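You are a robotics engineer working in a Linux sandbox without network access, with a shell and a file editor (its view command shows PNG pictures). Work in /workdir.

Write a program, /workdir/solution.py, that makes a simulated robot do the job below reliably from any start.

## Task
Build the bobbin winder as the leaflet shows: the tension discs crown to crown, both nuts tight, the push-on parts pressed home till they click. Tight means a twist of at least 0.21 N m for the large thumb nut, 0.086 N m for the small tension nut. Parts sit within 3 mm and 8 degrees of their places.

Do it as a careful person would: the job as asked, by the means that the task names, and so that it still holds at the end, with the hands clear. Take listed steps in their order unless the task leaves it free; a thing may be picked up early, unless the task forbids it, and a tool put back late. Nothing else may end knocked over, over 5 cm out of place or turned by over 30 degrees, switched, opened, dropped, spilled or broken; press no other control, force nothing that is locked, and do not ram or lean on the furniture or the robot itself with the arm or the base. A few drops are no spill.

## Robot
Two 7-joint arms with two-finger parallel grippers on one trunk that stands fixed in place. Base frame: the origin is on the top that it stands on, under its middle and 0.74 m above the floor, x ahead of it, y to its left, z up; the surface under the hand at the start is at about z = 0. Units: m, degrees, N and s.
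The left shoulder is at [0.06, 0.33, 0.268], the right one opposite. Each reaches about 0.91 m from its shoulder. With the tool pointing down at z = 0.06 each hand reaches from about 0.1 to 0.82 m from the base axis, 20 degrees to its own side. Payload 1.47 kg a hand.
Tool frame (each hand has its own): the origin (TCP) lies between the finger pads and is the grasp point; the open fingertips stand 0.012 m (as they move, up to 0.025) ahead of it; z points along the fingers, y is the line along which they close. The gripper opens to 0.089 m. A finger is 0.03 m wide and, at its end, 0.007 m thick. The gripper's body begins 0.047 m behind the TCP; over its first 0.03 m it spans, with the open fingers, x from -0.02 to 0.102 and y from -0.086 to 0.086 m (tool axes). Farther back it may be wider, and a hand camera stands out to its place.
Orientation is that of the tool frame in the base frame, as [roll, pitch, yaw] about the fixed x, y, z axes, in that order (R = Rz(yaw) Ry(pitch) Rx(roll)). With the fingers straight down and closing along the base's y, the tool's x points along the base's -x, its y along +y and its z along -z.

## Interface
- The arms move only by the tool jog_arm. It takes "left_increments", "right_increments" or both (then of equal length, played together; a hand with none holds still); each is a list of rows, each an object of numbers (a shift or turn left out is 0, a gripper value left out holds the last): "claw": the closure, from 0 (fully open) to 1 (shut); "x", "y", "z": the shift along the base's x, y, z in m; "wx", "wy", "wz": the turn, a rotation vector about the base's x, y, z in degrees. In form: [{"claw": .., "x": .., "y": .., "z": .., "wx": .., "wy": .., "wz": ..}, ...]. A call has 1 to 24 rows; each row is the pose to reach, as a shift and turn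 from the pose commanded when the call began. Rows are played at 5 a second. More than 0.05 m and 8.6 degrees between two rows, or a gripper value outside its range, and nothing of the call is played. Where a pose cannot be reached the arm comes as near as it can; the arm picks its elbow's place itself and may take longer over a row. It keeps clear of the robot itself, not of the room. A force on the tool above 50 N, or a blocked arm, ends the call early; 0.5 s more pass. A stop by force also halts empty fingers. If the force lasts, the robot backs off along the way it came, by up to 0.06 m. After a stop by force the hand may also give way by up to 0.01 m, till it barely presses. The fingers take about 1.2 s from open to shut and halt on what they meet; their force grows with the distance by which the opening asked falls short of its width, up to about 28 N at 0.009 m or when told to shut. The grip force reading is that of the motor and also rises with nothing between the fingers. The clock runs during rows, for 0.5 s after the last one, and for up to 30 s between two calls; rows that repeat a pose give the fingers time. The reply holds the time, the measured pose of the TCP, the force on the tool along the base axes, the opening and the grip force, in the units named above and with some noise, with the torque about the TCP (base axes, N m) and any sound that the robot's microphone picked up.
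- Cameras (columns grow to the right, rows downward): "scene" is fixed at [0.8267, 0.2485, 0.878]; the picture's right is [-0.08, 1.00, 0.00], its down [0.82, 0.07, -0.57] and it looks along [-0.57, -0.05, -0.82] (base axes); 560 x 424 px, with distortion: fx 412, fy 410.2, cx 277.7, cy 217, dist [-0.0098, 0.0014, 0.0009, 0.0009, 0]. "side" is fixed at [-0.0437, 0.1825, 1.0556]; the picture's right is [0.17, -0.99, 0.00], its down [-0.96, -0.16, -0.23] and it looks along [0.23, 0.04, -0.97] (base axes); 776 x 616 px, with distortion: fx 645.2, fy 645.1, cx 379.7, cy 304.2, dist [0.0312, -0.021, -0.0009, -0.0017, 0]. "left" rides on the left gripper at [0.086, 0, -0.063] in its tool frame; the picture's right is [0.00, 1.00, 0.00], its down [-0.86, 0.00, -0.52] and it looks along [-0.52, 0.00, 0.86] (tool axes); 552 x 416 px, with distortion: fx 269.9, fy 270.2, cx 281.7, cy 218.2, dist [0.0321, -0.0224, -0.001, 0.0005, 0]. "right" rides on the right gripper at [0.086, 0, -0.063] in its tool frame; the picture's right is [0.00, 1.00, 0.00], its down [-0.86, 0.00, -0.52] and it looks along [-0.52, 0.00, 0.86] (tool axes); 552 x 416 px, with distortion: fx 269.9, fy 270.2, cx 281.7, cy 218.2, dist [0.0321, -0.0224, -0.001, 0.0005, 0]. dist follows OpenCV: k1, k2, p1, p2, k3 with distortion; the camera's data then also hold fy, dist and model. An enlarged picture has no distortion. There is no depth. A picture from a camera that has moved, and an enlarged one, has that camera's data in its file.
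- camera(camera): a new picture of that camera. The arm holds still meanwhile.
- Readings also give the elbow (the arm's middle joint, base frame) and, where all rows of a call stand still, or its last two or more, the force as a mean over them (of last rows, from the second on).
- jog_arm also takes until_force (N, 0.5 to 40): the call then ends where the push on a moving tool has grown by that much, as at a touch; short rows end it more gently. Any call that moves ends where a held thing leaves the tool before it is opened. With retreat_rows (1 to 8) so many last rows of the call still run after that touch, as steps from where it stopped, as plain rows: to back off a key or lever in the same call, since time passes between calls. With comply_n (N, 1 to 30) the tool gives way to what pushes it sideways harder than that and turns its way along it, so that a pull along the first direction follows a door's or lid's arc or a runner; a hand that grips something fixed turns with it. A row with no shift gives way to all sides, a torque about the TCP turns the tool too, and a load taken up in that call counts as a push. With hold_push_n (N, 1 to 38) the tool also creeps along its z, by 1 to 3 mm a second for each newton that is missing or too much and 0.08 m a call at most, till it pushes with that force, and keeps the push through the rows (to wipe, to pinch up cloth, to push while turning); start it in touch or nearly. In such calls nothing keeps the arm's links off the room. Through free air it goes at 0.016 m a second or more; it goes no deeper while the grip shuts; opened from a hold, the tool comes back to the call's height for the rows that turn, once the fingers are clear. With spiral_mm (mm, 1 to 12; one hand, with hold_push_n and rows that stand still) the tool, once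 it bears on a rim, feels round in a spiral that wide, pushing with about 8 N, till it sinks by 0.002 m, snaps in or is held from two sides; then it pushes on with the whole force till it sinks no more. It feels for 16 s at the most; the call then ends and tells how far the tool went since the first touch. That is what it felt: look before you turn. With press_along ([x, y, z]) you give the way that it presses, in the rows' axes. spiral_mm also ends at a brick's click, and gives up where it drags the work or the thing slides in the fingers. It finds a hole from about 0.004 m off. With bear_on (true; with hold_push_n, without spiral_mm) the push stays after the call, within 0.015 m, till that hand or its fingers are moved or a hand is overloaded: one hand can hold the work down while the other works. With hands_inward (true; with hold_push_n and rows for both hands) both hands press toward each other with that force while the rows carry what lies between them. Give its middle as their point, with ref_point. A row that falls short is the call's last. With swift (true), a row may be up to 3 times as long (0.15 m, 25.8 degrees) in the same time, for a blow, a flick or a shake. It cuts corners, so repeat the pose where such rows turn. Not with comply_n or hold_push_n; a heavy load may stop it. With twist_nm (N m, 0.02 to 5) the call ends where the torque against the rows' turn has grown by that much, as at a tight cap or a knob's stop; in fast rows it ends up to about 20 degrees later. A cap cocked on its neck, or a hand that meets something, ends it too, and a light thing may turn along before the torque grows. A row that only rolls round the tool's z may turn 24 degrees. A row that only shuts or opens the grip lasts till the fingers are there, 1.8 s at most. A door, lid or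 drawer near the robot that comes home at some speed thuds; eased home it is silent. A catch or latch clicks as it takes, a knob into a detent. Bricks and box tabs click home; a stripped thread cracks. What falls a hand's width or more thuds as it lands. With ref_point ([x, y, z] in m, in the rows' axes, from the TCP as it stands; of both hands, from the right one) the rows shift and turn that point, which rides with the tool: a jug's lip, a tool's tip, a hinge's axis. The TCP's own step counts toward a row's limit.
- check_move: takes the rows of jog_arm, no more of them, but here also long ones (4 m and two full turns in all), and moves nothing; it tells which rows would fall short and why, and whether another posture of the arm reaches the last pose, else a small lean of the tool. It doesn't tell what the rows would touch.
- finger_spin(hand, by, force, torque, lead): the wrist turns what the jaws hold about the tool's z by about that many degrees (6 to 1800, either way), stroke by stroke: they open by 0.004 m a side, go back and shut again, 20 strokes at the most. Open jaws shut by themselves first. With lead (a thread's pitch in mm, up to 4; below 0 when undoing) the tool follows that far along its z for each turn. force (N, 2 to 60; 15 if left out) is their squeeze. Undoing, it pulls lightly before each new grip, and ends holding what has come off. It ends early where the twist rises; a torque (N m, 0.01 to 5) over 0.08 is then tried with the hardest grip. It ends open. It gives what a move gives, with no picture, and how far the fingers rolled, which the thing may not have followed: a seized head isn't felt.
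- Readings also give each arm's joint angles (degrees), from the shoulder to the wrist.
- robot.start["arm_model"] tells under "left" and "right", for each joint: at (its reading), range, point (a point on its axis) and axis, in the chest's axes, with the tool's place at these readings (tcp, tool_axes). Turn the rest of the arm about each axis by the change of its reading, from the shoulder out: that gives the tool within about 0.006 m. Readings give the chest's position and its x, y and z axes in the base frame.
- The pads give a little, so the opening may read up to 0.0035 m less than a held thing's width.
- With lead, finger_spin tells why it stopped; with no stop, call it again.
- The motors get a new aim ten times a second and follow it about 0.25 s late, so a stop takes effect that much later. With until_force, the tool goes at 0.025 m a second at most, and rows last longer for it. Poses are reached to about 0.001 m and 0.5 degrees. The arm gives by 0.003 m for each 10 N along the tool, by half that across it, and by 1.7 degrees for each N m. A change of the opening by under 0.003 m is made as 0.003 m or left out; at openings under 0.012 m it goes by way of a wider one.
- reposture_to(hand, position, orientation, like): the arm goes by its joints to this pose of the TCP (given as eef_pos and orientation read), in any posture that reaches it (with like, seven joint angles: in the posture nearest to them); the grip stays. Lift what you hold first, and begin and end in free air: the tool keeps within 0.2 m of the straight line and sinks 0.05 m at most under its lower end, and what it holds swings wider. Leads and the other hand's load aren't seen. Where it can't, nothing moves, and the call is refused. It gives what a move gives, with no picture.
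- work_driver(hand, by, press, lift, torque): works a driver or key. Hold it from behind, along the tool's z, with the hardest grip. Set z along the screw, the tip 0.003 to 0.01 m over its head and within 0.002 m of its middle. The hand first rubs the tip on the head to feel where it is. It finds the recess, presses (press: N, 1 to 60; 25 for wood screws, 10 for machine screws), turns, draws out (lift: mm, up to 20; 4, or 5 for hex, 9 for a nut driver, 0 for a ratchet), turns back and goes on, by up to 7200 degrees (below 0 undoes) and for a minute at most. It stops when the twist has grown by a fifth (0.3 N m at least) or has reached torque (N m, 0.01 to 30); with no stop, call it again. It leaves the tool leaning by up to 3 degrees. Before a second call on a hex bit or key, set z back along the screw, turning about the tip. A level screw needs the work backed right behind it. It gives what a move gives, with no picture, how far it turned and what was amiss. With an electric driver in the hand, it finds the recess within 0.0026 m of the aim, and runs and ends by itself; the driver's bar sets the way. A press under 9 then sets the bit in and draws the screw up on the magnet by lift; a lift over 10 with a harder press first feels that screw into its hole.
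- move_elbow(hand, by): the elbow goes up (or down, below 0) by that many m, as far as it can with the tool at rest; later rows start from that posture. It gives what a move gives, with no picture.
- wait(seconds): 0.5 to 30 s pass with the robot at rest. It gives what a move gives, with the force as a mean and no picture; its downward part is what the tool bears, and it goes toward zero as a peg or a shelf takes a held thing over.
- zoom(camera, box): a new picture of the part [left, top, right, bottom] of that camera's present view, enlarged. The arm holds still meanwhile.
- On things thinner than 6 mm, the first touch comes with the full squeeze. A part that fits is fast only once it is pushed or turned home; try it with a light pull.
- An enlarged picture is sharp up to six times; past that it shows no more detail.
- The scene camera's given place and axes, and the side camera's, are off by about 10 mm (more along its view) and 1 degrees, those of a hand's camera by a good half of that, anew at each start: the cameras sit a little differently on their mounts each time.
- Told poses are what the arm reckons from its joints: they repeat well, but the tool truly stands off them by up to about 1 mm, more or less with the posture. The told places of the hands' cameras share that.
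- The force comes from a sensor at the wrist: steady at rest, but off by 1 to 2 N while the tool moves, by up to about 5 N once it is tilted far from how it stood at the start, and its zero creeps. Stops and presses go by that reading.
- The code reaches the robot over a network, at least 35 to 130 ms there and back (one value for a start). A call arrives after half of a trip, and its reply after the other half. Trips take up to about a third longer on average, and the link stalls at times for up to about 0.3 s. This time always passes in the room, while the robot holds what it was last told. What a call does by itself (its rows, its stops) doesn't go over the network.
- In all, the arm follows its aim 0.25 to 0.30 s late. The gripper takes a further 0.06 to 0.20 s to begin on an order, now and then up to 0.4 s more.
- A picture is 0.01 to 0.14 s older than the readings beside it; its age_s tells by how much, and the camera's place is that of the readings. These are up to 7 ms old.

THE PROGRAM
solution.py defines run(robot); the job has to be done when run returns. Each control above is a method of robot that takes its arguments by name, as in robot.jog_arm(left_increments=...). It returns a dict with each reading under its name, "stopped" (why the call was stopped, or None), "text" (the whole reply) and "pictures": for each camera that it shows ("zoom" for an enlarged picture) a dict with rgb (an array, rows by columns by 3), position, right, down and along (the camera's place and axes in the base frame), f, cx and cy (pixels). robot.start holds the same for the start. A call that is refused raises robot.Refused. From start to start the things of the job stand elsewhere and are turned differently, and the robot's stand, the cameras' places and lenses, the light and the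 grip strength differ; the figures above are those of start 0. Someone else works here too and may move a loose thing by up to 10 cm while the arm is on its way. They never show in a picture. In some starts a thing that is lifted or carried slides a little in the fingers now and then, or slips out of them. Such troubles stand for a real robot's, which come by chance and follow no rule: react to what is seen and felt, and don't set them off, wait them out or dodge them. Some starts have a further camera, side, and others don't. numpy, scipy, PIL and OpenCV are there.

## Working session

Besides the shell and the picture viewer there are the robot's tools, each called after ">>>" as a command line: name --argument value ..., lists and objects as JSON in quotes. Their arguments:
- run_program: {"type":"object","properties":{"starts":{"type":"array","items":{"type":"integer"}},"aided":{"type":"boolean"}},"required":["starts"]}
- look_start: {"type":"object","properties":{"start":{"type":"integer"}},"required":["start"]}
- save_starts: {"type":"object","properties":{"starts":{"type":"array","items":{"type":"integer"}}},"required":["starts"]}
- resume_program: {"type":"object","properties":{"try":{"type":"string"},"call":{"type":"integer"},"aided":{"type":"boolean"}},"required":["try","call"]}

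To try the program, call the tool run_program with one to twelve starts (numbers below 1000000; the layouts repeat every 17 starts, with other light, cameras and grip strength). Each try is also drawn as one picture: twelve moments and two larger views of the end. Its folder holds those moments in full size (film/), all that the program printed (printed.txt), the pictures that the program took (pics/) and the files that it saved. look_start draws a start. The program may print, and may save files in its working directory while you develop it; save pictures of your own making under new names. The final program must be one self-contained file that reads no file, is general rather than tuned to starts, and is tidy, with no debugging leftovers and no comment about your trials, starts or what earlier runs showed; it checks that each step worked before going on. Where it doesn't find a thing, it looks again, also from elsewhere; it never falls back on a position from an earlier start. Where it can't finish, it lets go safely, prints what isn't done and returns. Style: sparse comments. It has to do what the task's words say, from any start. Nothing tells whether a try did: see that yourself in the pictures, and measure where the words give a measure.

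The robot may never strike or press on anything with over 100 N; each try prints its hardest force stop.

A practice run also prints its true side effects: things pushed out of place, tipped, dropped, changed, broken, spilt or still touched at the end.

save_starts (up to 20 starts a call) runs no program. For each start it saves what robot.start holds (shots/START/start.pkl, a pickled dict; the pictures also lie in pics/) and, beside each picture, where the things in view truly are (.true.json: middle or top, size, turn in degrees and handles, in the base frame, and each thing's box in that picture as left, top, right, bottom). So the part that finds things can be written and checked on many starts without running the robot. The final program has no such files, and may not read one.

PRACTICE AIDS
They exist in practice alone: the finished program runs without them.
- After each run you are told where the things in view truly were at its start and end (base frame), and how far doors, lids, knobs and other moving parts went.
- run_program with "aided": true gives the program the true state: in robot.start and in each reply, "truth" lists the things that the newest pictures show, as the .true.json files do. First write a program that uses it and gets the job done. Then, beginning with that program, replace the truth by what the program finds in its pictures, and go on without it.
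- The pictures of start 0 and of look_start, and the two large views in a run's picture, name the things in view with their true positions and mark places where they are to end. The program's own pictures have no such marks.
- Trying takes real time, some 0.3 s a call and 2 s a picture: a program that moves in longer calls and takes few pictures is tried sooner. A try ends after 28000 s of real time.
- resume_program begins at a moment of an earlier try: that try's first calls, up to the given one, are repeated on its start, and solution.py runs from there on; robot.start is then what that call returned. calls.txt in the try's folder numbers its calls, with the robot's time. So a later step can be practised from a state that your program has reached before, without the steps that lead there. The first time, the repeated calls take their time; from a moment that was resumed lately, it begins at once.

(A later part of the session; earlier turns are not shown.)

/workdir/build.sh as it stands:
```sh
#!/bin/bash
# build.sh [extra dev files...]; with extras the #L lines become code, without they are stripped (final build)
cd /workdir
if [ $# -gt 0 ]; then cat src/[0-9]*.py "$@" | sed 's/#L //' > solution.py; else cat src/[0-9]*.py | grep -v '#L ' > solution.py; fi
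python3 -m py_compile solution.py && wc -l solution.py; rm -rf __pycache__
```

```bash
cd /workdir; cat src/50_pick.py; cat dev/trace.py
```

```text
# ---------------------------------------------------------------- taking and putting down

CARRY_HEIGHT = 68
LEANS = tuple(sign * lean for lean in (0, 12, 20, 26, 35, 45, 55, 63, 70) for sign in (1, -1))

# A held part is to come down by rise to any of the poses, and may be let go above it by any of the lifts.
Goal = namedtuple('Goal', 'poses rise lifts leans')


def squared(pose):
    """The same axis and foot, with x in the upright plane through the axis."""
    return frame(place_of(pose), heading(axis_of(pose)) * Z) @ frame(turn=tilt_of(pose) * Y)


def reversed_pose(name, pose):
    return pose @ frame(PARTS[name].solid.height * Z, 180 * X)


def spun(pose):
    return np.array([pose @ frame(turn=spin * Z) for spin in YAWS])


class Picker(Store):
    """Takes loose parts so that they can be brought to a goal, by way of the bench if need be."""

    def grasps(self, name, pose, hold, leans):
        """Tool poses that take a part across its axis with the fingertips clear of its support, and their costs."""
        contact, skin = apply(pose, hold.height * Z), apply(pose, skin_of(PARTS[name].solid)[:, :3])
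        headroom = contact[2] - self.support_under(middle_of(name, pose))[1] - 0.7
        tools, costs = [], []
        for yaw in YAWS:
            square = squared(pose) @ downward(yaw)
            plumb = 5 * round(np.degrees(np.arctan2(-square[2, 0], -square[2, 2])) / 5)
            for tilt in {0, *(plumb + lean for lean in leans)}:
                tool = square @ frame(turn=tilt * Y)
                lean, roll, down = -tool[2, :3]
                room = headroom - abs(roll) * (hold.width / 2 + 7)
                overhang = min(room, hold.depth + 12 * abs(lean)) / (2 * abs(lean) + 1e-6)
                least = np.clip(FINGER_HALF_WIDTH - overhang, 0, 10)
                asides = {np.sign(lean) * least, *((-9, 9) if leans or tilt else ())}
                for aside in asides if down > 0.3 > abs(roll) else ():
                    depth = min(hold.depth, (room - FINGER_HALF_WIDTH * abs(lean) + aside * lean) / down)
                    at = moved(tool, contact - apply(tool, (aside, 0, tip_reach(hold.width) - depth)))
                    x, y, z = apply(inverse(at), skin).T
                    between = (abs(x) < FINGER_HALF_WIDTH + 1) & (z < tip_reach(hold.width) + 0.5)
                    if depth > min(2.5, headroom - 0.3) and (abs(y[between]) <= hold.width / 2 + 0.5).all():
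                        tools.append(at)
                        costs.append(abs(tilt) / 25 + 2 * lean ** 2 + 12 * abs(roll) + 4 / max(depth, 1)
                                     + abs(aside) / 8)
        return np.reshape(tools, (-1, 4, 4)), np.array(costs)

    def grasp_room(self, name, pose, hold, tools):
        """The room round the fingers while they close on a part."""
        near = (name, self.support_under(middle_of(name, pose))[0])
        return np.minimum(*(self.hand_room(tools, hold.width + more, near=near, held=('unseen',)) for more in (0, 11)))

    def place_options(self, hand, name, grip, width, goal):
        """Ways to bring a part, gripped like this, to a goal; each is tagged with the part's pose and the lift."""
        tools, held = goal.poses @ inverse(grip), (name, 'unseen')
        lifts = np.full(len(tools), np.inf)
        for lift in goal.lifts:
            index = np.flatnonzero(lifts == np.inf)
            lifted = raised(tools[index], lift)
            room = np.minimum(*(self.hand_room(lifted, width + more, held=held) for more in (1.5, 7)))
            lifts[index[room > 0.7]] = lift
        index = np.flatnonzero(lifts < np.inf)
        poses, tools, lifts = goal.poses[index], tools[index], lifts[index]
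        return [option._replace(tag=(poses[option.tag], lifts[option.tag])) for option in self.options(
            hand, raised(tools, lifts), width + 7, goal.rise - lifts, 0.3 * lifts, held=held)]

    def picks(self, name, pose, leans):
        """Ways to take a part; each is tagged with the part's pose and the hold."""
        part, picks = PARTS[name], []
        near = (name, self.support_under(middle_of(name, pose))[0])
        rise = max(CARRY_HEIGHT, part.solid.height * abs(pose[2, 2]) + 25 - part.holds[0].height + part.holds[0].depth)
        for way_up in [pose, reversed_pose(name, pose)] if name in REVERSIBLE else [pose]:
            for hold in part.holds[:None if leans else 1]:
                tools, costs = self.grasps(name, way_up, hold, leans)
                costs = costs + 12 * np.exp(-self.grasp_room(name, pose, hold, tools).clip(-5) / 0.8)
                picks += [pick._replace(tag=(way_up, hold), cost=pick.cost + 0.5 * (hand is not self.busy))
                          for hand in self.ready_hands()
                          for pick in self.options(hand, tools, hold.width + 11, rise, costs, near, ('unseen',))
                          if pick.cost < 40]
        return sorted(picks, key=lambda pick: pick.cost)

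    def plan(self, name, pose, goal):
        """The picks from which a part can be brought to a goal, with their whole cost."""
        plans, onward, cheapest = [], {}, np.inf
        for leans in ((), goal.leans)[:1 + bool(goal.leans)]:
            for pick in self.picks(name, pose, leans):
                if pick.cost > cheapest + 1:
                    break
                grip = inverse(pick.pose) @ pick.tag[0]
                key = (pick.hand.side, *np.round(np.r_[place_of(grip) / 2, 12 * grip[:3, 0 if name == 'wheel' else 2]]))
                if key not in onward:
                    onward[key] = self.place_options(pick.hand, name, grip, pick.tag[1].width, goal)[:1]
                for place in onward[key]:
                    plans.append(pick._replace(cost=pick.cost + place.cost))
                    cheapest = min(cheapest, plans[-1].cost)
            if cheapest < 13:
                break
        return plans

    def pick(self, name, goal):
        """Takes a loose part; returns the hand, or None if no grasp leads to the goal."""
        for count in range(4):
            option = self.reach(self.plan(name, self.loose[name].pose, goal))
            if option is None:
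                return None
            hand, (planned, hold) = option.hand, option.tag
            self.inspect(hand, name)
            pose = self.loose[name].pose
            pose = reversed_pose(name, pose) if name in REVERSIBLE and axis_of(pose) @ axis_of(planned) < 0 else pose
            before, after = (apply(each, hold.height * Z) for each in (planned, pose))
            turn = (turn_between(planned, pose) if name == 'wheel'
                    else np.degrees(np.cross(axis_of(planned), axis_of(pose))))
            #L log('PICK', name, hand.side, 'cost %.1f' % option.cost, 'lean %.0f' % (180 - tilt_of(option.pose)), 'off', after - before, turn, 'grip', place_of(inverse(option.pose) @ planned))
            target = frame(after, turn) @ frame(-before) @ option.pose
            change = max(norm(after - before) / 3, abs(after - before)[2], norm(turn) / 4)
            if (axis_of(pose) @ axis_of(planned) > 0 and change < 1 + count / 3
                    and self.grasp_room(name, pose, hold, target[None])[0] > 1 - count / 2):
                self.grasp(hand, name, pose, hold, target)
                return hand
        raise Trouble(f'the {name} could not be measured')

    def grasp(self, hand, name, pose, hold, target):
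        tips = apply(target, finger_spheres(hold.width)[-4:, :3])[:, 2].min() - 0.5
        top = apply(pose, skin_of(PARTS[name].solid)[:, :3])[:, 2].max()
        advance = (tip_reach(hold.width) - tip_reach(hand.width)) * -target[2, 2]
        close_to_support = tips < self.support_under(middle_of(name, pose))[1] + 1.5
        self.jog(hand, raised(target, max(top + 8 - tips, 10)))
        if (self.jog(hand, raised(target, 3), step=4, until_force=4)
                or self.jog(hand, raised(target, -(advance + 2) * close_to_support), step=1, until_force=3)):
            self.jog(hand, raised(hand.aim, advance + 0.4))
        elif close_to_support:
            self.jog(hand, target)
        if hand.pose[2, 3] < target[2, 3] + 2.5:
            self.jog(hand, hand.aim, 0, dwell=2)
        self.forget_part(name)
        self.last_seen[name] = middle_of(name, pose)
        if not hold.width - 4 < hand.width < hold.width + 2:
            raise Trouble(f'the fingers missed the {name}')
        grip = inverse(hand.pose) @ pose
        contact = apply(grip, hold.height * Z)
        square = np.degrees(np.cross(axis_of(grip), unit(axis_of(grip) * [1, 0, 1])))
        hand.held, hand.held_width, hand.came_from = name, hand.width, pose
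        self.set_grip(hand, frame(contact * [1, 0, 1], square) @ frame(-contact) @ grip)
        self.sort_out()
        self.measure_grip(hand, resting=True)
        self.jog(hand, raised(hand.aim, 6), step=3)
        self.withdraw(hand)

    def set_grip(self, hand, grip):
        hand.grip, hand.load = grip, carried(grip[None], skin_of(PARTS[hand.held].solid))[0]

    def measure_grip(self, hand, resting=False):
        """Sees how the part sits between the fingers; tells whether it has slid.

        One picture hardly tells a shift along the fingers from one across them. But while the part still rests its
        height is known, and later it is far likelier to slide down than aside."""
        name = hand.held
        view = self.zoom(hand, middle_of(name, hand.pose @ hand.grip), 22 + size_of(name))
        down = unit(-view.tool[2, :3] * [1, 0, 1])
        axes = np.array([np.cross(Y, down), Y, down])

        def grip_at(x):
            return swung(name, hand.grip, np.r_[x[:3] @ axes, x[3:]])

        def bodies(x):
            return [(view, *body) for body in bodies_of(name, view.tool @ grip_at(x))]

        def share(x, slack=0.25):
            found, length = view.support(*bodies(x)[0][1:], slack=slack)
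            return found * min(1, length / (whole + 1e-6))

        def fitted(asides, drops, tilts, sigma):
            starts = [np.r_[aside, 0.0, drop, 0, tilt, 0] for aside in asides for drop in drops for tilt in tilts]
            rough = max(starts, key=lambda x: share(x, 0.6) - 0.015 * norm(x * [1, 0, 0.35, 0, 0.3, 0]))
            return fit(bodies, rough, sigma, [2, 1.2, 0.7, 0.4, 0.3])

        whole = view.support(*bodies(np.zeros(6))[0][1:])[1]
        if resting:
            x = fitted([0], [0], [0], [1.5, 0.5, 0.15, 0.4, 0.5, 2])
        else:
            x = fitted([0], range(-4, 13), [0], [0.12, 0.3, 2, 0.3, 0.4, 2])
            free = fitted(np.arange(-7.5, 8, 1.5), (-4, -2, 0, 2, 4), range(-20, 21, 5), [2, 0.5, 2, 0.7, 4, 2])
            #L log('   likely', x, '%.2f' % share(x), 'free', free, '%.2f' % share(free))
            x = free if share(free) > share(x) + 0.3 else x
        self.set_grip(hand, grip_at(x))
        #L log('GRIP', name, 'rest' if resting else '', x, '%.2f' % share(0 * x)); truth_grip(hand)
        return (abs(x[[0, 2, 4]]) > [1.5, 1.5, 3]).any()

    def let_go(self, hand, width):
        hand.empty()
        self.set_jaws(hand, width + 8)
        self.withdraw(hand)

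    def free_spots(self):
        """A few places on the bench with room round them, within easy reach of the hands; the best first."""
        grid = apply(self.room, np.mgrid[-400:401:20, -280:141:20, 0:1].reshape(3, -1).T)
        room = distances(self.blocks(('bench', 'unseen')), np.c_[grid + 6 * Z, np.zeros(len(grid))])
        stretch = np.mean([((norm(grid - hand.foot) - 420) / 160) ** 2 for hand in self.ready_hands()], 0)
        sides = np.cross(self.busy.foot, np.vstack([place_of(self.plate), grid]))[:, 2] > 0
        past_mast = sides[1:] != sides[0]
        costs, spots = 12 * np.exp(-room / 35) + stretch + 4 * past_mast + norm(grid - place_of(self.plate)) / 300, []
        for _ in range(3):
            spots.append(grid[costs.argmin()])
            costs = costs + 20 * (norm(grid - spots[-1]) < 130)
        return spots

    def rests(self, name):
        """Poses in which a part may be let go on a free spot, grouped by tilt and spot, the more upright first."""
        solid, spots = PARTS[name].solid, self.free_spots()
        tilts = [tilt for tilt in map(tilt_of, solid.stances) if tilt < 135]
        if tilts[0] < 1:
            tipping = np.degrees(np.arctan2(solid.outline[solid.outline[:, 1] < 0.1, 0].max(), solid.middle[2]))
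            tilts += [share * tipping for share in (0.4, 0.8) if tipping > 40]
        return [standing(solid, tilt, spot) for tilt in sorted(tilts) for spot in spots]

    def bench_goal(self, poses, lifts=(0, 2, 4)):
        return Goal(np.concatenate([spun(pose) for pose in poses]), CARRY_HEIGHT, lifts, LEANS)

    def set_down(self, hand, wished=()):
        """Puts the held part on the bench: as wished, or so that it rests, or back, or else just as it is held."""
        name = hand.held
        as_held = standing(PARTS[name].solid, tilt_of(hand.pose @ hand.grip), self.free_spots()[0])
        goals = [self.bench_goal(poses) for poses in (*wished, *self.rests(name), [hand.came_from])]
        for goal in goals + [self.bench_goal(as_held, range(0, 30, 3))]:
            option = self.reach(self.place_options(hand, name, hand.grip, hand.held_width, goal))
            if option is not None:
                self.jog(hand, raised(option.pose, 14))
                self.jog(hand, raised(option.pose, -1.5 * (option.tag[1] == 0)), step=1.5, until_force=3)
                self.last_seen[name] = middle_of(name, hand.pose @ hand.grip)
                return self.let_go(hand, hand.width + 4)
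        raise Impasse(f'the {name} can be neither put on nor put down')

    def rearrange(self, name, goal):
        """Moves a part to a free spot, more upright than it is or at least so that it can go to its goal."""
        tilt = tilt_of(self.loose[name].pose)
        tilt = min(tilt, 180 - tilt) if name in REVERSIBLE else tilt
        for poses in self.rests(name) if self.picks(name, self.loose[name].pose, LEANS) else ():
            if tilt_of(poses[0]) > tilt - 20:
                plans = [self.plan(name, pose, goal) if tilt_of(pose) < tilt + 35 else [] for pose in poses]
                costs = [min((pick.cost for pick in plan), default=np.inf) for plan in plans]
                poses = [pose for pose, cost in zip(poses, costs) if cost < min(*costs, 20) + 2.5]
            hand = self.pick(name, self.bench_goal(poses)) if poses else None
            if hand is not None:
                #L log('REARRANGE', name, tilt, '->', tilt_of(poses[0]), place_of(poses[0]))
                return self.set_down(hand, [poses])
        self.nudge(name)

    def drags(self, name):
        """Ways to put the shut fingertips on a part's top; each is tagged with a drag toward freer ground."""
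        skin = apply(self.loose[name].pose, skin_of(PARTS[name].solid)[:, :3])
        crest = skin[skin[:, 2] > skin[:, 2].max() - 1].mean(0)
        blocks = self.blocks(('bench', 'unseen', name, self.support_under(crest)[0]))
        corners = [(x, y, tip_reach(0)) for x in (-FINGER_HALF_WIDTH, FINGER_HALF_WIDTH) for y in (-7, 7)]
        manner, poses, ways, costs = dict(near=(name,), held=('unseen',)), [], [], []
        for yaw in YAWS:
            way = 40 * downward(yaw)[:3, 0]
            room = [distances(blocks, np.c_[skin + share * way, 0 * skin[:, 0]]).min() for share in (0.2, 0.5, 1)]
            for lean, turn in np.mgrid[0:51:25, 0:360:90].reshape(2, -1).T:
                pose = frame(turn=lean * np.cross(Z, unit(way))) @ downward(yaw + turn)
                tips = apply(pose, corners)
                back = 0.2 * (lean == 0 and turn % 180 == 0)
                pose = moved(pose, crest - back * way - tips[tips[:, 2] < tips[:, 2].min() + 1].mean(0))
                if self.hand_room(np.linspace(pose, moved(pose, way), 5), 0, **manner).min() > 0.5:
                    poses, ways = poses + [pose], ways + [way]
                    costs.append(3 * np.exp(-np.array(room) / 8).sum() - 5 * back + lean / 20 + self.random.uniform())
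        return [option._replace(tag=ways[option.tag]) for hand in self.ready_hands() for rise in (CARRY_HEIGHT, 15)
                for option in self.options(hand, poses, 0, rise, np.add(costs, 60 / rise), **manner)]

    def nudge(self, name):
        option = self.reach(self.drags(name))
        if option is None:
            raise Trouble(f'the {name} is out of reach')
        hand, way = option.hand, option.tag
        #L log('NUDGE', name, place_of(option.pose), way, 'lean %.0f cost %.1f' % (180 - tilt_of(option.pose), option.cost))
        self.last_seen[name] = middle_of(name, self.loose[name].pose) + 0.7 * way
        self.forget_part(name)
        self.jog(hand, raised(option.pose, 8))
        self.jog(hand, option.pose, step=1.5, until_force=3)
        self.jog(hand, hand.aim, dwell=10, hold_push_n=5, press_along=[0, 0, -1])
        self.jog(hand, moved(hand.aim, way), step=3, hold_push_n=5, press_along=[0, 0, -1])
        self.jog(hand, raised(hand.aim, 12), step=4)
        self.withdraw(hand)

    def fetch(self, name, goal):
        """Gets a part into a hand so that it can go to its goal, and returns the hand."""
        for count in range(5):
            if not self.sure_of(name):
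                self.find(name)
            hand = self.pick(name, goal)
            if hand is not None:
                return hand
            if count == 0:
                hand, _ = self.look(self.ready_hands(), middle_of(name, self.loose[name].pose), 170, 200, skip=(name,))
                if hand is not None:
                    self.inspect(hand, name)
            else:
                self.rearrange(name, goal)
        raise Trouble(f'the {name} is out of reach')


# ======== development trace (not part of the final program)
import pickle, time, os
np.set_printoptions(precision=2, suppress=True, linewidth=200)
TR = dict(n=0, views=[], t=0, truth={})
import builtins
def log(*a):
    if 'f' not in TR: TR['f'] = open('log.txt', 'w')
    builtins.print(*a, file=TR['f'], flush=True)
def print(*a):
    builtins.print(*a); log('PRINT', *a)
def _short(v):
    if isinstance(v, list) and v and isinstance(v[0], dict):
        return f"{len(v)}r:" + ' '.join(f"{k}={x * (1000 if k in 'xyz' else 1):.2f}" for k, x in v[-1].items() if abs(x) > 1e-5 or k == 'claw')
    if isinstance(v, list): return str(np.round(v, 3).tolist())
    return str(v)
def _call(self, control, **a):
    try:
        r = _call0(self, control, **a)
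    except Trouble as e:
        log('  REFUSED', control, {k: _short(v) for k, v in a.items()}, e); raise
    TR['t'] = r.get('t', TR['t']); TR['last'] = r; TR['n'] += 1
    if 'truth' in r: TR['truth'] = r['truth']
    side = a.get('hand') or a.get('camera') or ('left' if 'left_increments' in a else 'right')
    h = self.hands[side == 'right']
    if control in ('zoom', 'camera'):
        TR['pic'] = r['pictures'].get('zoom') or r['pictures'][side]
    else:
        extra = ''
        if control == 'wait': h = TR.get('hand', h)
        TR['hand'] = h
        if control == 'reposture_to': extra = 'dq %s' % np.abs(np.degrees(h.joints) - a['like']).max().round(); a = dict(hand=side, like=[round(x) for x in a['like']])
        lines = [l for l in r['text'].split('\n') if not l.startswith(('left_', 'right_', 'chest', 't:', 'truth', 'left joints', 'right joints', 'stopped'))]
        log(f"  [{TR['t']:.1f}] {control}", ' '.join(f'{k}:{_short(v)}' for k, v in a.items()), '->', place_of(h.pose).round(1), f'w{h.width:.1f}', 'F', h.force.round(1), extra, (r['stopped'] or '')[:90], '|', ' / '.join(lines)[:400])
    return r
_call0 = Rig.call; Rig.call = _call
def _zoom(self, hand, point, span):
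    v = _zoom0(self, hand, point, span); v.id = len(TR['views'])
    TR['views'].append(dict(pic=TR['pic'], call=TR['n'], mount=hand.mount.copy(), tool=hand.pose.copy(), width=hand.width, side=hand.side, point=np.array(point), span=span, truth=TR['truth'], t=TR['t'], tag=TR.get('tag'), fn=__import__('sys')._getframe(1).f_code.co_name, grip=hand.grip, held=hand.held, built=dict(getattr(self, 'built', {})), loose={n: g.pose for n, g in getattr(self, 'loose', {}).items()}))
    log(f'  view {v.id} {hand.side} at', np.round(point), span)
    return v
_zoom0 = Rig.zoom; Rig.zoom = _zoom
def truth_grip(hand):
    for t in TR['last'].get('truth', []):
        c = 1000 * np.array(t['centre'])
        m = apply(hand.pose @ hand.grip, PARTS[hand.held].solid.height / 2 * Z)
        if norm(c - m) < 12: log('   truth-est (tool axes)', t['name'], (c - m) @ hand.pose[:3, :3], t['tilt'], round(tilt_of(hand.pose @ hand.grip)))
_run0 = run
def run(robot):
    try:
        _run0(robot)
    finally:
        print('t', TR['t'], 'cpu', round(time.process_time())); dump(TR['job'])
def dump(job):
    st = {k: v for k, v in vars(job).items() if k in ('plate', 'room', 'board', 'leaflet', 'built', 'start_shape', 'fast', 'last_seen')}
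    st['things'] = {k: [tuple(b) for b in v] for k, v in job.things.items()}
    st['hands'] = {h.side: (h.mount, h.plate) for h in job.hands}
    pickle.dump(dict(views=TR['views'], state=st, start=job.robot.start, extra=TR.get('extra')), open('out.pkl', 'wb'))
```

```bash
cd /workdir; cat src/00_head.py src/30_kit.py; cat src/45_parts.py
```

```text
"""Builds the hand bobbin winder. Lengths are in mm, angles in degrees, poses are 4x4 frames."""
from collections import namedtuple

import cv2
import numpy as np
from scipy.optimize import linear_sum_assignment
from scipy.spatial.transform import Rotation

X, Y, Z = np.eye(3)


class Trouble(Exception):
    """A step did not work out."""


class Impasse(Exception):
    """A step did not work out, and trying again will not help."""


def retried(step, *arguments):
    for _ in range(3):
        try:
            return step(*arguments)
        except Trouble as mishap:
            trouble = str(mishap)
    raise Impasse(trouble)


def frame(at=(0, 0, 0), turn=(0, 0, 0)):
    pose = np.eye(4)
    pose[:3, :3] = Rotation.from_rotvec(np.array(turn, float), degrees=True).as_matrix()
    pose[:3, 3] = at
    return pose


def moved(pose, shift):
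    return frame(shift) @ pose


def raised(poses, heights):
    poses = np.array(poses, float)
    poses[..., 2, 3] += heights
    return poses


def shifted(pose, x):
    """A pose moved by x[:3] and turned about its own origin by x[3:], both in base axes."""
    turned = frame(turn=x[3:6]) @ pose
    turned[:3, 3] = place_of(pose) + x[:3]
    return turned


def apply(pose, points):
    return np.asarray(points, float) @ pose[:3, :3].T + pose[:3, 3]


def inverse(pose):
    return np.linalg.inv(pose)


def place_of(pose):
    return pose[..., :3, 3]


def axis_of(pose):
    return pose[..., :3, 2]


def norm(vectors):
    return np.linalg.norm(vectors, axis=-1)


def unit(vectors):
    return vectors / (norm(vectors)[..., None] + 1e-12)


def turn_between(start, end):
    return Rotation.from_matrix(end[:3, :3] @ start[:3, :3].T).as_rotvec(degrees=True)


def angle_between(a, b):
    return np.degrees(np.arctan2(norm(np.cross(a, b)), np.dot(a, b)))


def heading(vector):
    return np.degrees(np.arctan2(vector[1], vector[0]))


def tilt_of(pose):
    return angle_between(axis_of(pose), Z)


# ---------------------------------------------------------------- the kit

TOP = 12  # height of the plate and of the peg board
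PLATE, BOARD = Slab(268.6, 122.6, TOP), Slab(159.6, 159.6, TOP)
PEG_PITCH, PEG_SHOULDER = 55, 20
LEAFLET_WIDTH, LEAFLET_HEIGHT, LEAFLET_SLOPE = 420, 310, 60
SITES = {'axle': (-70, 0), 'pin': (-0.6, 0), 'post': (52, -32), 'guide hole': (52, 35), 'spool hole': (105, 12)}
CRANK_RADIUS, CRANK_FOOT = 42, 9.2


def ring(bore, radius, height, inner, outer):
    return Solid([(bore, inner), (bore + inner, 0), (radius - outer, 0), (radius, outer), (radius, height - outer),
                  (radius - outer, height), (bore + inner, height), (bore, height - inner)])


def stud(collar, shoulder, radius, height, chamfer):
    return Solid([(0, 0), (collar, 0), (collar, shoulder - 0.5), (collar - 0.5, shoulder), (radius, shoulder),
                  (radius, height - chamfer), (radius - chamfer, height), (0, height)])


def upside_down(solid):
    return Solid((solid.outline * [1, -1] + [0, solid.height])[::-1])


HOLE = Solid([(0, 0), (3.45, 0), (3.45, 0.02), (0, 0.02)])
SCREW = Solid([(0, 0), (4.5, 0), (4.5, 1), (3.7, 2), (0, 2)])
CRANK_PIN = Solid([(0, 0), (3, 0), (3, 15.4), (2, 16.4), (0, 16.4)])
FIXTURES = {'axle': stud(12, 6, 4, 44, 1.5), 'pin': stud(8, 4, 3, 17.5, 1), 'post': stud(7.5, 12, 3, 46, 1.3),
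            'guide hole': HOLE, 'spool hole': HOLE}
SCREWS = [(u, v, 0) for u in (-124.2, 124.2) for v in (-51.1, 51.1)]
DISC = Solid([(3.33, 0), (13, 0), (13, 1.5), (10, 2.63), (7, 3.45), (3.33, 4)])

BUSH = ring(4.25, 8, 24.3, 1, 1)
SPINDLE = Solid([(0, 0), (12.1, 0), (12.5, 0.4), (12.5, 1.4), (12, 1.9), (9, 1.9), (9, 20.9), (8, 21.9), (2.9, 21.9),
                 (2.9, 34.9), (1.9, 35.9), (0, 35.9)])
BOBBIN = Solid([(3.1, 0), (10.2, 0), (10.2, 1.2), (4.8, 1.2), (4.8, 10.3), (10.2, 10.3), (10.2, 11.5), (3.5, 11.5),
                (3.1, 11.1)])
WHEEL = Solid([(8.26, 1), (9.26, 0), (53.5, 0), (55, 1.5), (55, 7.7), (53.5, 9.2), (50.8, 9.2), (50.75, 9.15),
               (49.6, 9.15), (49.55, 9.2), (16, 9.2), (16, 21.6), (15.4, 22.2), (8.76, 22.2), (8.26, 21.7)])
THUMB_NUT = Solid([(4.3, 0), (9, 0), (9, 3), (14, 3), (14, 14.5), (13.5, 15), (4.9, 15), (4.3, 14.4)])
KNOB = Solid([(0, 0), (8.2, 0), (9, 0.8), (9, 17.5), (10.5, 23), (10.5, 30), (9.7, 32.4), (7.5, 34), (0, 34)])
GUIDE_POST = Solid([(0, 0), (2, 0), (3, 1), (3, 8), (7, 8), (7, 24), (4.2, 27), (4.2, 29), (7, 32), (7, 39.5),
                    (6.2, 41), (4.5, 42), (0, 42)])
SPOOL_PIN = Solid([(0, 0), (2, 0), (3, 1), (3, 8), (9, 8), (9, 15.2), (8.2, 16), (3.25, 16), (3.25, 85), (2.25, 86),
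                   (0, 86)])
PIN_TIP = Solid([(0, 85), (3.25, 85), (2.25, 86), (0, 86)])
SPOOL = Solid([(3.7, 0), (13.5, 0), (13.5, 4.1), (10.5, 4.1), (12.5, 8), (12.5, 47.5), (10.5, 51.4), (13.5, 51.4),
               (13.5, 55.5), (3.7, 55.5)])
STOPPER = Solid([(3.2, 0), (14, 0), (14, 2.3), (13.5, 2.8), (8, 2.8), (8, 12.3), (7.3, 13), (4, 13), (3.2, 12.2)])

# The jaws take a part by a width at a height, their tips that much deeper.
Hold = namedtuple('Hold', 'width height depth')

# The parts in the leaflet's order. Each slides a way along its host, till its foot is seat above the host's foot.
Part = namedtuple('Part', 'solid tint holds host way seat')
PARTS = {
    'bush': Part(BUSH, 'brass', [Hold(16, 17, 8)], 'axle', 38, 6),
    'spindle': Part(SPINDLE, 'steel', [Hold(18, 17, 10)], 'pin', 13.5, 4),
    'tyre': Part(ring(9.17, 14, 8, 1, 1.6), 'black', [Hold(28, 4, 3)], 'spindle', 19.9, 2),
    'bobbin': Part(BOBBIN, 'steel', [Hold(20.4, 6, 6)], 'spindle', 13.9, 22),
    'wheel': Part(WHEEL, 'red', [Hold(32, 17, 5.5)], 'axle', 23.9, 6.4),
    'washer': Part(ring(4.34, 12.5, 2.4, 0.6, 0.5), 'steel', [Hold(25, 1.2, 4)], 'axle', 13.7, 30.3),
    'large nut': Part(THUMB_NUT, 'brass', [Hold(28, 9, 5)], 'axle', 11.3, 32.7),
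    'knob': Part(KNOB, 'wood', [Hold(21, 26, 8)], 'crank pin', 16.4, 0),
    'lower disc': Part(DISC, 'steel', [Hold(26, 0.8, 4)], 'post', 34, 12),
    'upper disc': Part(upside_down(DISC), 'steel', [Hold(26, 3.2, 4)], 'post', 30, 16),
    'spring': Part(ring(4.8, 6.3, 14.2, 0.5, 0.5), 'black', [Hold(12.6, 9, 6)], 'post', 26, 20),
    'small nut': Part(ring(3.3, 10.4, 12, 0.6, 0.5), 'black', [Hold(20.8, 7, 4.5)], 'post', 12, 34),
    'guide post': Part(GUIDE_POST, 'white', [Hold(14, 35, 16), Hold(14, 18, 16)], 'guide hole', 8, -8),
    'spool pin': Part(SPOOL_PIN, 'steel', [Hold(6.5, 44, 16)], 'spool hole', 8, -8),
    'felt': Part(ring(3.9, 16, 4, 0.7, 0.5), 'red', [Hold(32, 2, 4)], 'spool pin', 70, 16),
    'spool': Part(SPOOL, 'green', [Hold(27, 52, 12)], 'spool pin', 66, 20),
    'stopper': Part(STOPPER, 'blue', [Hold(16, 9, 4.5), Hold(28, 1.4, 4)], 'spool pin', 10.5, 75.5)}
REVERSIBLE = ('bush', 'tyre', 'bobbin', 'washer', 'spring', 'small nut', 'felt', 'spool')
SNUG = ('bush', 'spindle', 'bobbin', 'wheel')
PUSH_ON = ('tyre', 'knob', 'guide post', 'spool pin', 'stopper')
NUTS = {'large nut': (1.25, 0.21), 'small nut': (1.0, 0.086)}  # pitch and least twist in N m

# Ranges of log(red / green), log(blue / green) and log(green).
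TINTS = {'brass': ((0, 0.9), (-4, -0.6), (0, 9)), 'wood': ((0.2, 0.6), (-0.85, -0.35), (3.6, 9)),
         'red': ((0.55, 4), (-0.6, 0.3), (0, 9)), 'green': ((-4, -0.2), (-0.5, 0.2), (0, 9)),
         'blue': ((-4, 0), (0.25, 4), (0, 9)), 'black': ((-0.3, 0.35), (-0.35, 0.25), (0, 3.9)),
         'steel': ((-0.2, 0.4), (-0.35, 0.2), (3.5, 9)), 'white': ((-0.2, 0.3), (-0.3, 0.2), (3.8, 9))}


def tint_match(name, colours, distance):
    """From 0 to 1, how well colours suit a part; steel mirrors any colour, so from close by its outline has to do."""
    tint, light = PARTS[name].tint, np.log(colours.reshape(-1, 3) + 10)
    hues, (low, high) = np.c_[light[:, ::2] - light[:, 1:2], light[:, 1]], np.transpose(TINTS[tint])
    share = ((hues > low) & (hues < high)).all(1).sum() / max(len(hues), 1)
    return np.clip(4 * share, 0.8 * (tint == 'steel' and distance < 230), 1)


def on_plate(plate, site, height=0):
    return plate @ frame((*SITES[site], height))


def plate_bodies(plate):
    return ([(solid, on_plate(plate, site)) for site, solid in FIXTURES.items()]
            + [(SCREW, plate @ frame(at)) for at in SCREWS])


def blocks_of(solid, pose):
    """Upright cylinders that fill a body."""
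    levels = np.unique(solid.outline[:, 1])
    radii = [np.flatnonzero(solid.mask[int((a + b) / 2 / solid.GRAIN) + 4]).max(initial=0) * solid.GRAIN + 0.3
             for a, b in zip(levels, levels[1:])]
    runs = []
    for low, high, radius in zip(levels, levels[1:], radii):
        if runs and abs(radius - runs[-1][2]) < 2.5:
            runs[-1] = (runs[-1][0], high, max(radius, runs[-1][2]))
        else:
            runs.append((low, high, radius))
    return [cylinder(pose @ frame(low * Z), radius, high - low) for low, high, radius in runs]


def crank_of(wheel):
    return wheel @ frame((CRANK_RADIUS, 0, CRANK_FOOT))


def bodies_of(name, pose):
    return [(PARTS[name].solid, pose)] + [(CRANK_PIN, crank_of(pose))] * (name == 'wheel')


def skin_of(solid):
    """Small spheres over the outside of a body."""
    return np.array([(r * np.cos(angle), r * np.sin(angle), z, 1) for r, z in solid.outline
                     for angle in np.linspace(0, 2 * np.pi, int(np.clip(r, 8, 24)), False)])


Guess = namedtuple('Guess', 'score share pose')
LYING = ('knob', 'guide post', 'spring')
SURE = 30


def best(guesses):
    return max(guesses.values(), key=lambda guess: guess.score)


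def where(guesses):
    name = max(guesses, key=lambda name: guesses[name].score)
    return middle_of(name, guesses[name].pose)


def middle_of(name, pose):
    return apply(pose, PARTS[name].solid.middle)


def size_of(name):
    return max(2 * PARTS[name].solid.radius, PARTS[name].solid.height)


def swung(name, pose, x):
    """A part's pose, moved by x[:3] and turned about its middle by x[3:]."""
    middle = PARTS[name].solid.middle
    return shifted(pose @ frame(middle), x) @ frame(-middle)


def standing(solid, tilt, spot):
    """Poses of a body tilted like this, with its middle over a spot and its lowest point on the bench."""
    pose = frame(turn=tilt * Y) @ frame(-solid.middle)
    pose = raised(pose, -apply(pose, solid.outline @ [X, Z])[:, 2].min())
    return [frame(spot, yaw * Z) @ pose for yaw in YAWS[::3][:None if tilt > 1 else 1]]


def crowned(view, pose):
    """From -1, for a disc's flat face with its even shade, to 1 for the highlights of a crown."""
    angles = np.radians(np.arange(0, 360, 10))
    rings = np.multiply.outer([6, 8.5, 11], np.c_[np.cos(angles), np.sin(angles), 0 * angles]) + 3 * Z
    light = np.log(view.sample(view.project(apply(pose, rings))) + 10)
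    unrest = np.median(norm(light - np.roll(light, 3, 1))) * np.median(norm(light[0] - light[2]))
    return np.clip(np.log(unrest / 0.085 + 1e-6), -1, 1)


def find_on_crank(view, wheel, solid, lifts=(0,)):
    """How clearly a body shows at the crank's place on the wheel, and the wheel's pose that puts the crank there."""
    def turned(x):
        return wheel @ frame(turn=x[0] * Z) @ frame(x[1] * X)

    def body(x):
        return solid, crank_of(turned(x)) @ frame(x[2] * Z)

    others = [(WHEEL, wheel)]
    rough = sorted(((angle, 0, lift) for angle in np.arange(-180, 180, 1.5) for lift in lifts),
                   key=lambda x: -np.prod(view.support(*body(x), others, 0.9)))
    fine = [fit(lambda x: [(view, *body(x))], x, [2, 0.7, 0.3 * len(lifts)], [1.5, 1, 0.6], others) for x in rough[:6]]
    x = max(fine, key=lambda x: view.support(*body(x), others, 0.35)[0])
    #L log('   crank', solid is KNOB, x, view.support(*body(x), others, 0.35))
    share, length = view.support(*body(x), others, 0.35)
    return (share - 0.35) * length, turned(x)


class Store(Bench):
    """Keeps track of the loose parts."""

    def __init__(self, robot):
        super().__init__(robot)
        self.sightings, self.loose, self.built = [], {}, {}

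    def pose_of(self, name):
        return self.plate @ self.built[name] if name in self.built else self.loose.get(name, (None,))[-1]

    def sure_of(self, name):
        return name in self.loose and self.loose[name].score > SURE

    def known(self):
        return [name for name in PARTS if name in self.built or self.sure_of(name)]

    def unbuilt(self):
        return [name for name in PARTS if name not in self.built and all(hand.held != name for hand in self.hands)]

    def support_under(self, point):
        """What a thing at this place rests on, and how high that is."""
        if 'wheel' in self.known() and 17 < norm((point - place_of(self.pose_of('wheel')))[:2]) < WHEEL.radius:
            return 'wheel', self.pose_of('wheel')[2, 3] + CRANK_FOOT
        for name, slab, pose in (('plate', PLATE, self.plate), ('board', BOARD, self.board)):
            if pose is not None and (abs(apply(inverse(pose), point)) < slab.half)[:2].all():
                return name, TOP
        return 'bench', 0

    def spots(self, view):
        """Places on the bench at which the picture shows something."""
        spots = []
        for pixel in round_spots(view, 7 * view.scale_at(view.on_level(view.size / 2, 0))):
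            levels = [self.support_under(view.on_level(pixel, z + 8))[1] for z in (27, 11, 0)]
            spots.append(view.on_level(pixel, 8 + next(level for level, z in zip(levels, (25, 8, 0)) if level >= z)))
        spots = np.reshape(spots, (-1, 3))
        return spots[self.in_view(view, spots) & self.on_bench(spots)]

    def stances(self, name, spot, any_stance):
        """Poses in which a part may rest near this spot, and how far it may be off them."""
        solid, (support, level) = PARTS[name].solid, self.support_under(spot)
        on_board, poses = support == 'board', []
        may_be_upset = any_stance and 'disc' not in name and name not in REVERSIBLE
        for pose in solid.stances:
            if pose[2, 2] > 0.99 or (pose[2, 2] < -0.99 and may_be_upset):
                poses.append(pose)
            elif abs(pose[2, 2]) < 0.99 and (any_stance or name in LYING):
                poses += [frame(turn=yaw * Z) @ pose for yaw in range(0, 360, 12 if solid.height > 30 else 20)]
        if on_board and name == 'spool pin':
            poses.append(frame(-12 * Z))
        loose = on_board or any_stance
        if loose and solid.height < solid.radius:
            poses += [pose for tilt in ((8, 16, 26) if name == 'wheel' else [22]) for pose in standing(solid, tilt, -Z)]
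        sigma = [3, 3, 3, 6, 6, 10] if loose else [3, 3, 0.4, 1, 1, 10]
        return [raised(pose, level + 4 * on_board) for pose in poses], sigma

    def appraise(self, view, name, pose, sigma):
        """Fits a part to the picture and tells how well it explains what is seen."""
        solid = PARTS[name].solid
        pose = view.slide(solid, pose, 4)[1]
        x = fit(lambda x: [(view, solid, swung(name, pose, x))], np.zeros(6), sigma, [2, 1.2, 0.7, 0.4])
        pose = swung(name, pose, x)
        share, length = view.support(solid, pose)
        if length < 40:
            return Guess(0, 0, pose)
        tint = tint_match(name, view.colours_in(solid, pose), norm(view.eye - place_of(pose)))
        score = (length * (share - 0.3) - ((x / sigma)[2:5] ** 2).sum()) * (0.2 + 0.8 * tint)
        if name in ('lower disc', 'upper disc', 'washer'):
            score *= min(1, 1 + 0.5 * crowned(view, pose) * (1 if name == 'lower disc' else -1))
        return Guess(score, share * tint, pose)

    def recognise(self, view, spot, names, fallen=()):
        """What the thing at this spot may be, as a guess for each name; the fallen ones may lie in any stance."""
        pixel, tries = view.project(spot), []
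        patch = cv2.getRectSubPix(view.smooth, (int(36 * view.scale_at(spot)),) * 2, tuple(pixel))[::3, ::3]
        for name in names:
            solid = PARTS[name].solid
            if tint_match(name, patch, norm(view.eye - spot)) > 0.04:
                poses, sigma = self.stances(name, spot, name in fallen)
                middles, reach = [middle_of(name, pose) for pose in poses], min(26, 6 + size_of(name) / 2)
                slid = sorted((view.slide(solid, moved(pose, view.on_level(pixel, middle[2]) - middle), reach)
                               for pose, middle in zip(poses, middles)), key=lambda entry: -entry[0])
                tries += [(score, name, pose, sigma) for score, pose in slid[:2 + (name in fallen)]]
        tries.sort(key=lambda entry: -entry[0])
        guesses = {}
        for score, name, pose, sigma in tries[:8 + 4 * bool(fallen)]:
            if score > max(8, 0.4 * tries[0][0]):
                guess = self.appraise(view, name, pose, sigma)
                if guess.share > 0.4 and guess.score > guesses.get(name, (12,))[0]:
                    guesses[name] = guess._replace(pose=self.put_down(view, name, guess.pose))
        #L log('   seen', spot.round(), [(n, round(g.score), round(g.share, 2), round(tilt_of(g.pose)), middle_of(n, g.pose).round(1).tolist()) for n, g in sorted(guesses.items(), key=lambda e: -e[1].score)[:3]])
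        return guesses

    def put_down(self, view, name, pose):
        """A part's pose, put down on its support if the picture allows that."""
        solid, middle = PARTS[name].solid, middle_of(name, pose)
        stance = min(solid.stances, key=lambda stance: abs(tilt_of(stance) - tilt_of(pose)))
        stance = frame(turn=heading(axis_of(pose)) * Z) @ (np.eye(4) if pose[2, 2] > 0.9 else stance)
        (support, level), rest = self.support_under(middle), middle_of(name, stance)
        levels = [level]
        if support == 'board' and abs(pose[2, 2]) > 0.9:
            levels = [TOP + PARTS[name].seat] if name == 'spool pin' else [level, PEG_SHOULDER]

        def fitted(height):
            start = moved(stance, view.on_level(view.project(middle), height + rest[2]) - rest)
            found = swung(name, start, fit(lambda x: [(view, solid, swung(name, start, x))], np.zeros(6),
                                           [1, 1, 0.02, 0.02, 0.02, 4], [1.2, 0.7, 0.4, 0.3]))
            no_peg = height == PEG_SHOULDER and distances(self.things['pegs'], np.r_[found[:2, 3], TOP + 5, 0]) > -3
            return view.support(solid, found, slack=0.15)[0] - 0.2 * no_peg, found

        resting = max(map(fitted, levels), key=lambda entry: entry[0])[1]
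        askew = angle_between(axis_of(stance), axis_of(pose)) * (3 if name == 'wheel' else 1)
        off = max(askew / 7, abs(middle_of(name, resting) - middle)[2] / (3.5 * len(levels)))
        return resting if off < max(1, norm(view.eye - middle) / 130) else pose

    def forget(self, point, radius):
        self.sightings = [guesses for guesses in self.sightings if norm(where(guesses) - point) > radius]
        self.sort_out()

    def forget_part(self, name):
        self.sightings = [guesses for guesses in self.sightings if guesses.get(name, ()) is not self.loose.get(name)]
        self.sort_out()

    def note(self, guesses):
        """Adds a sighting, unless a better one of the same thing is at hand."""
        if guesses and all(best(old).score < best(guesses).score for old in self.sightings
                           if norm(where(old) - where(guesses)) < 14):
            self.forget(where(guesses), 14)
            self.sightings.append(guesses)
            self.sort_out()

    def sort_out(self):
        """Gives each name to one of the things seen, so that the scores add up to the most."""
        names = self.unbuilt()
        scores = np.array([[guesses.get(name, (0,))[0] for name in names] for guesses in self.sightings])
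        scores = scores.reshape(len(self.sightings), len(names))
        self.loose = {names[k]: self.sightings[i][names[k]] for i, k in zip(*linear_sum_assignment(scores, True))
                      if scores[i, k] > 0}
        for name in PARTS:
            pose = self.pose_of(name)
            bodies = [] if pose is None else bodies_of(name, pose)
            self.things[name] = [block for body in bodies for block in blocks_of(*body)]

    def taken(self, points):
        """How near these points come to something that is known."""
        blocks = [block for name in (*self.known(), 'axle', 'pin', 'post') for block in self.things[name]]
        marks = apply(self.plate, [*SCREWS, (*SITES['guide hole'], 0), (*SITES['spool hole'], 0),
                                   *(PLATE.half * [[1, 1, 0], [1, -1, 0], [-1, 1, 0], [-1, -1, 0]])])
        return min(distances(blocks, np.c_[points, 0 * points[:, 0]]).min(), norm(marks[:, None] - points).min() - 4)

    def scan(self, point, any_stance, wanted=None, yaw_costs=0):
        """Looks at the bench round a point and closer at all that is new there; returns the picture.

        A wanted part is also looked for right next to the things that are known."""
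        hand, view = self.look(self.ready_hands(), point, 340, 300, yaw_costs=yaw_costs)
        if view is None:
            return None
        if self.board is None or view.shows(place_of(self.board), -60):
            self.find_board(view)
        for guesses in list(self.sightings):
            name = max(guesses, key=lambda name: guesses[name].score)
            if (self.in_view(view, where(guesses)[None])[0]
                    and view.support(PARTS[name].solid, guesses[name].pose, slack=2)[0] < 0.3):
                self.forget(where(guesses), 1)
        closer, fallen = None, [name for name in self.unbuilt() if any_stance and not self.sure_of(name)]
        for spot in self.spots(view) if 'wheel' in self.unbuilt() else ():
            if not self.sure_of('wheel'):
                self.note(self.recognise(view, spot, ['wheel'], fallen))
        for spot in self.spots(view):
            pixel = view.project(spot)
            new = self.taken(np.linspace(view.on_level(pixel, 0), view.on_level(pixel, 90), 40)) > 3
            if new or (wanted and not self.sure_of(wanted) and norm(spot - point) < 120):
                if closer is None or norm(closer.project(spot) - closer.size / 2) > 60 + 50 * (not new):
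                    closer = self.zoom(hand, spot, 80)
                guesses = self.recognise(closer, spot, self.unbuilt() if new else [wanted], fallen)
                if new or (guesses and self.taken(where(guesses)[None]) > 1):
                    self.note(guesses)
        return view

    def search(self, names, around, any_stance=False):
        """Looks over the bench, outward from a point, till these parts are found."""
        grid = np.mgrid[-480:481:20, -340:301:20, 8:9].reshape(3, -1).T
        unseen = apply(self.room, grid)
        unseen = unseen[self.on_bench(unseen)]
        for _ in range(16):
            if all(self.sure_of(name) for name in names) or not len(unseen):
                break
            worth = np.exp(-(norm(unseen - around) / 150) ** 1.5)
            apart = norm(unseen[:, None] - unseen)
            point = unseen[(np.exp(-(apart / 120) ** 2) @ worth).argmax()]
            view = self.scan(point, any_stance)
            seen = norm(unseen - point) < (70 if view is None else 30)
            unseen = unseen[~(seen if view is None else seen | self.in_view(view, unseen))]

    def find(self, name):
        """Looks for a part where it was last seen, from several sides, and then all over the bench."""
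        around, crowding = self.last_seen.get(name, place_of(self.board if self.board is not None else self.plate)), 0
        around = np.r_[around[:2], 8]
        for count in range(4):
            if count == 2:
                self.search([name], around, True)
            if self.sure_of(name):
                return
            view = self.scan(around, True, name if count else None, crowding)
            if view is not None:
                crowding = crowding + 5 * np.cos(np.radians(YAWS - heading(view.eye - around)) / 2) ** 4
        if name not in self.loose:
            raise Impasse(f'the {name} was not found')

    def survey(self):
        hand = retried(self.find_plate)
        retried(self.find_leaflet, hand)
        for each in (hand, self.other(hand)):
            retried(self.calibrate, each)
        if not self.ready_hands():
            raise Impasse('neither hand camera could be lined up with the base plate')
        self.set_plate(self.ready_hands()[0].plate)
        retried(self.scan, apply(self.plate, (PLATE.half[0] + 100, 0, 0)), False)
        retried(self.search, PARTS, place_of(self.plate))
        self.things['unseen'] = [box(frame(), (-900, -900, 0), (900, 900, 56))]

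    def inspect(self, hand, name):
        """Measures a loose part from close by."""
        spot = middle_of(name, self.loose[name].pose)
        view = self.zoom(hand, spot, 22 + 1.1 * size_of(name))
        fallen = name in self.last_seen or tilt_of(self.loose[name].pose) > 30
        guesses = self.recognise(view, spot, self.unbuilt(), [name] if fallen else [])
        self.forget_part(name)
        self.forget(spot, 14)
        self.note(guesses)
        if name not in guesses or self.loose.get(name) is not guesses[name] or guesses[name].score < 0.7 * SURE:
            self.last_seen[name] = spot
            raise Trouble(f'the {name} is not where it was')
        if name == 'wheel':
            pose = guesses[name].pose
            pose = frame(place_of(pose), turn_between(np.eye(4), find_on_crank(view, pose, CRANK_PIN)[1]))
            guesses[name] = guesses[name]._replace(pose=pose)
            self.sort_out()
```

```bash
cd /workdir; ./build.sh dev/trace.py; cat dev/summ.py
```

```text
2269 solution.py
import sys,re,glob
for d in sorted(glob.glob(f'/workdir/runs/{int(sys.argv[1]):03d}_*')):
    if len(sys.argv)>2 and d.split('start')[-1] not in sys.argv[2:]: continue
    snaps={}; tw={}; last={}; part=None; misc=[]; maxf=0; wheel=''
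    for l in open(d+'/log.txt'):
        if l.startswith('====='): part=re.match(r'===== ([a-z ]+) ',l)[1]
        m=re.match(r'(EASED|PRESSED) ([a-z ]+) h (\S+).*snaps (\d+)',l)
        if m and m[2] in ('tyre','knob','guide post','spool pin','stopper'): snaps.setdefault(m[2],[]).append(m[1][0]+m[4])
        elif m and m[1]=='PRESSED': misc.append('press '+m[2]+' '+m[3])
        m=re.match(r'TWISTS ([a-z ]+) \[(.*)\] over seat (\S+)',l)
        if m: tw.setdefault(m[1],[]).append((max(map(float,m[2].split())),float(m[3])))
        m=re.match(r'CHECK ([a-z ]+) \[(.*)\] (\S+)',l)
        if m: last[m[1]]=(list(map(float,m[2].split())),float(m[3]))
        if l.startswith('REARRANGE'): misc.append(' '.join(l.split()[:3]))
        if l.startswith('WHEEL'): wheel=l[l.index('tilt'):].strip()
        if 'heard' in l and re.search(r'thud|crack|clatter',l): misc.append(part+':'+re.search(r'heard[^/]*',l)[0].strip())
    odd={n:(round(x[2],1),round((x[3]**2+x[4]**2)**.5,1),s) for n,(x,s) in last.items() if abs(x[2])>1.2 or (x[3]**2+x[4]**2)**.5>4}
    print(d.split('start')[-1],' '.join(f"{n[:7]}:{''.join(v)}" for n,v in snaps.items()),'|',tw,'|',odd,'|',wheel,'|',misc)
```

>>> run_program --starts '[54,51]'

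```text
start 54: the program ran to its end; ended at 3644 s after 1358 calls; force stops 0; side effects: none; picture: runs/038_start54/film.png
truly, at the start (base frame, m): axle bush middle [0.417, 0.122, 0.012], turned 162.0 degrees; drive wheel middle [0.417, 0.393, 0.013], turned -12.0 degrees; flat washer middle [0.28, 0.01, 0.021], turned -90.0 degrees; bobbin spindle middle [0.445, 0.254, 0.018], turned 60.0 degrees; steel bobbin middle [0.501, 0.179, 0.006], turned -55.0 degrees; tension disc middle [0.28, -0.045, 0.022], turned -90.0 degrees; tension disc middle [0.28, -0.1, 0.022], turned -90.0 degrees; tension spring middle [0.324, -0.058, 0.019], turned -79.0 degrees; felt pad middle [0.335, 0.01, 0.022], turned -90.0 degrees; mint thread spool middle [0.489, 0.089, 0.028], turned 119.0 degrees; large thumb nut middle [0.281, 0.552, 0.008], turned -81.0 degrees; crank knob middle [0.174, 0.341, 0.01], turned -138.0 degrees; rubber tyre middle [0.335, -0.1, 0.024], turned -90.0 degrees; small tension nut middle [0.322, 0.416, 0.006], turned -7.0 degrees; guide post middle [0.459, -0.041, 0.007], turned 17.0 degrees; spool pin middle [0.39, 0.01, 0.047], turned -90.0 degrees
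truly, at the end (base frame, m): 
MISHAP 409.6 the large nut slipped out of the fingers
MISHAP 619.3 the large nut is out of reach
MISHAP 832.4 the large nut is out of reach
MISHAP 1055.3 the large nut is out of reach
MISHAP 1267.7 the large nut is out of reach
MISHAP 1483.4 the large nut is out of reach
MISHAP 1697.2 the large nut is out of reach
MISHAP 1915.2 the large nut is out of reach
MISHAP 2125.5 the large nut is out of reach
MISHAP 2338.2 the large nut is out of reach
MISHAP 2551.4 the large nut is out of reach
MISHAP 2762.8 the large nut is out of reach
MISHAP 2988.7 the large nut is out of reach
MISHAP 3212.3 the large nut is out of reach
MISHAP 3425.5 the large nut is out of reach
MISHAP 3637.4 the large nut is out of reach
Stopped: the large nut is out of reach. Not done: large nut, knob, lower disc, upper disc, spring, small nut, guide post, spool pin, felt, spool, stopper
t 3644.2 cpu 3450

start 51: the simulator could not run this start; take another
```

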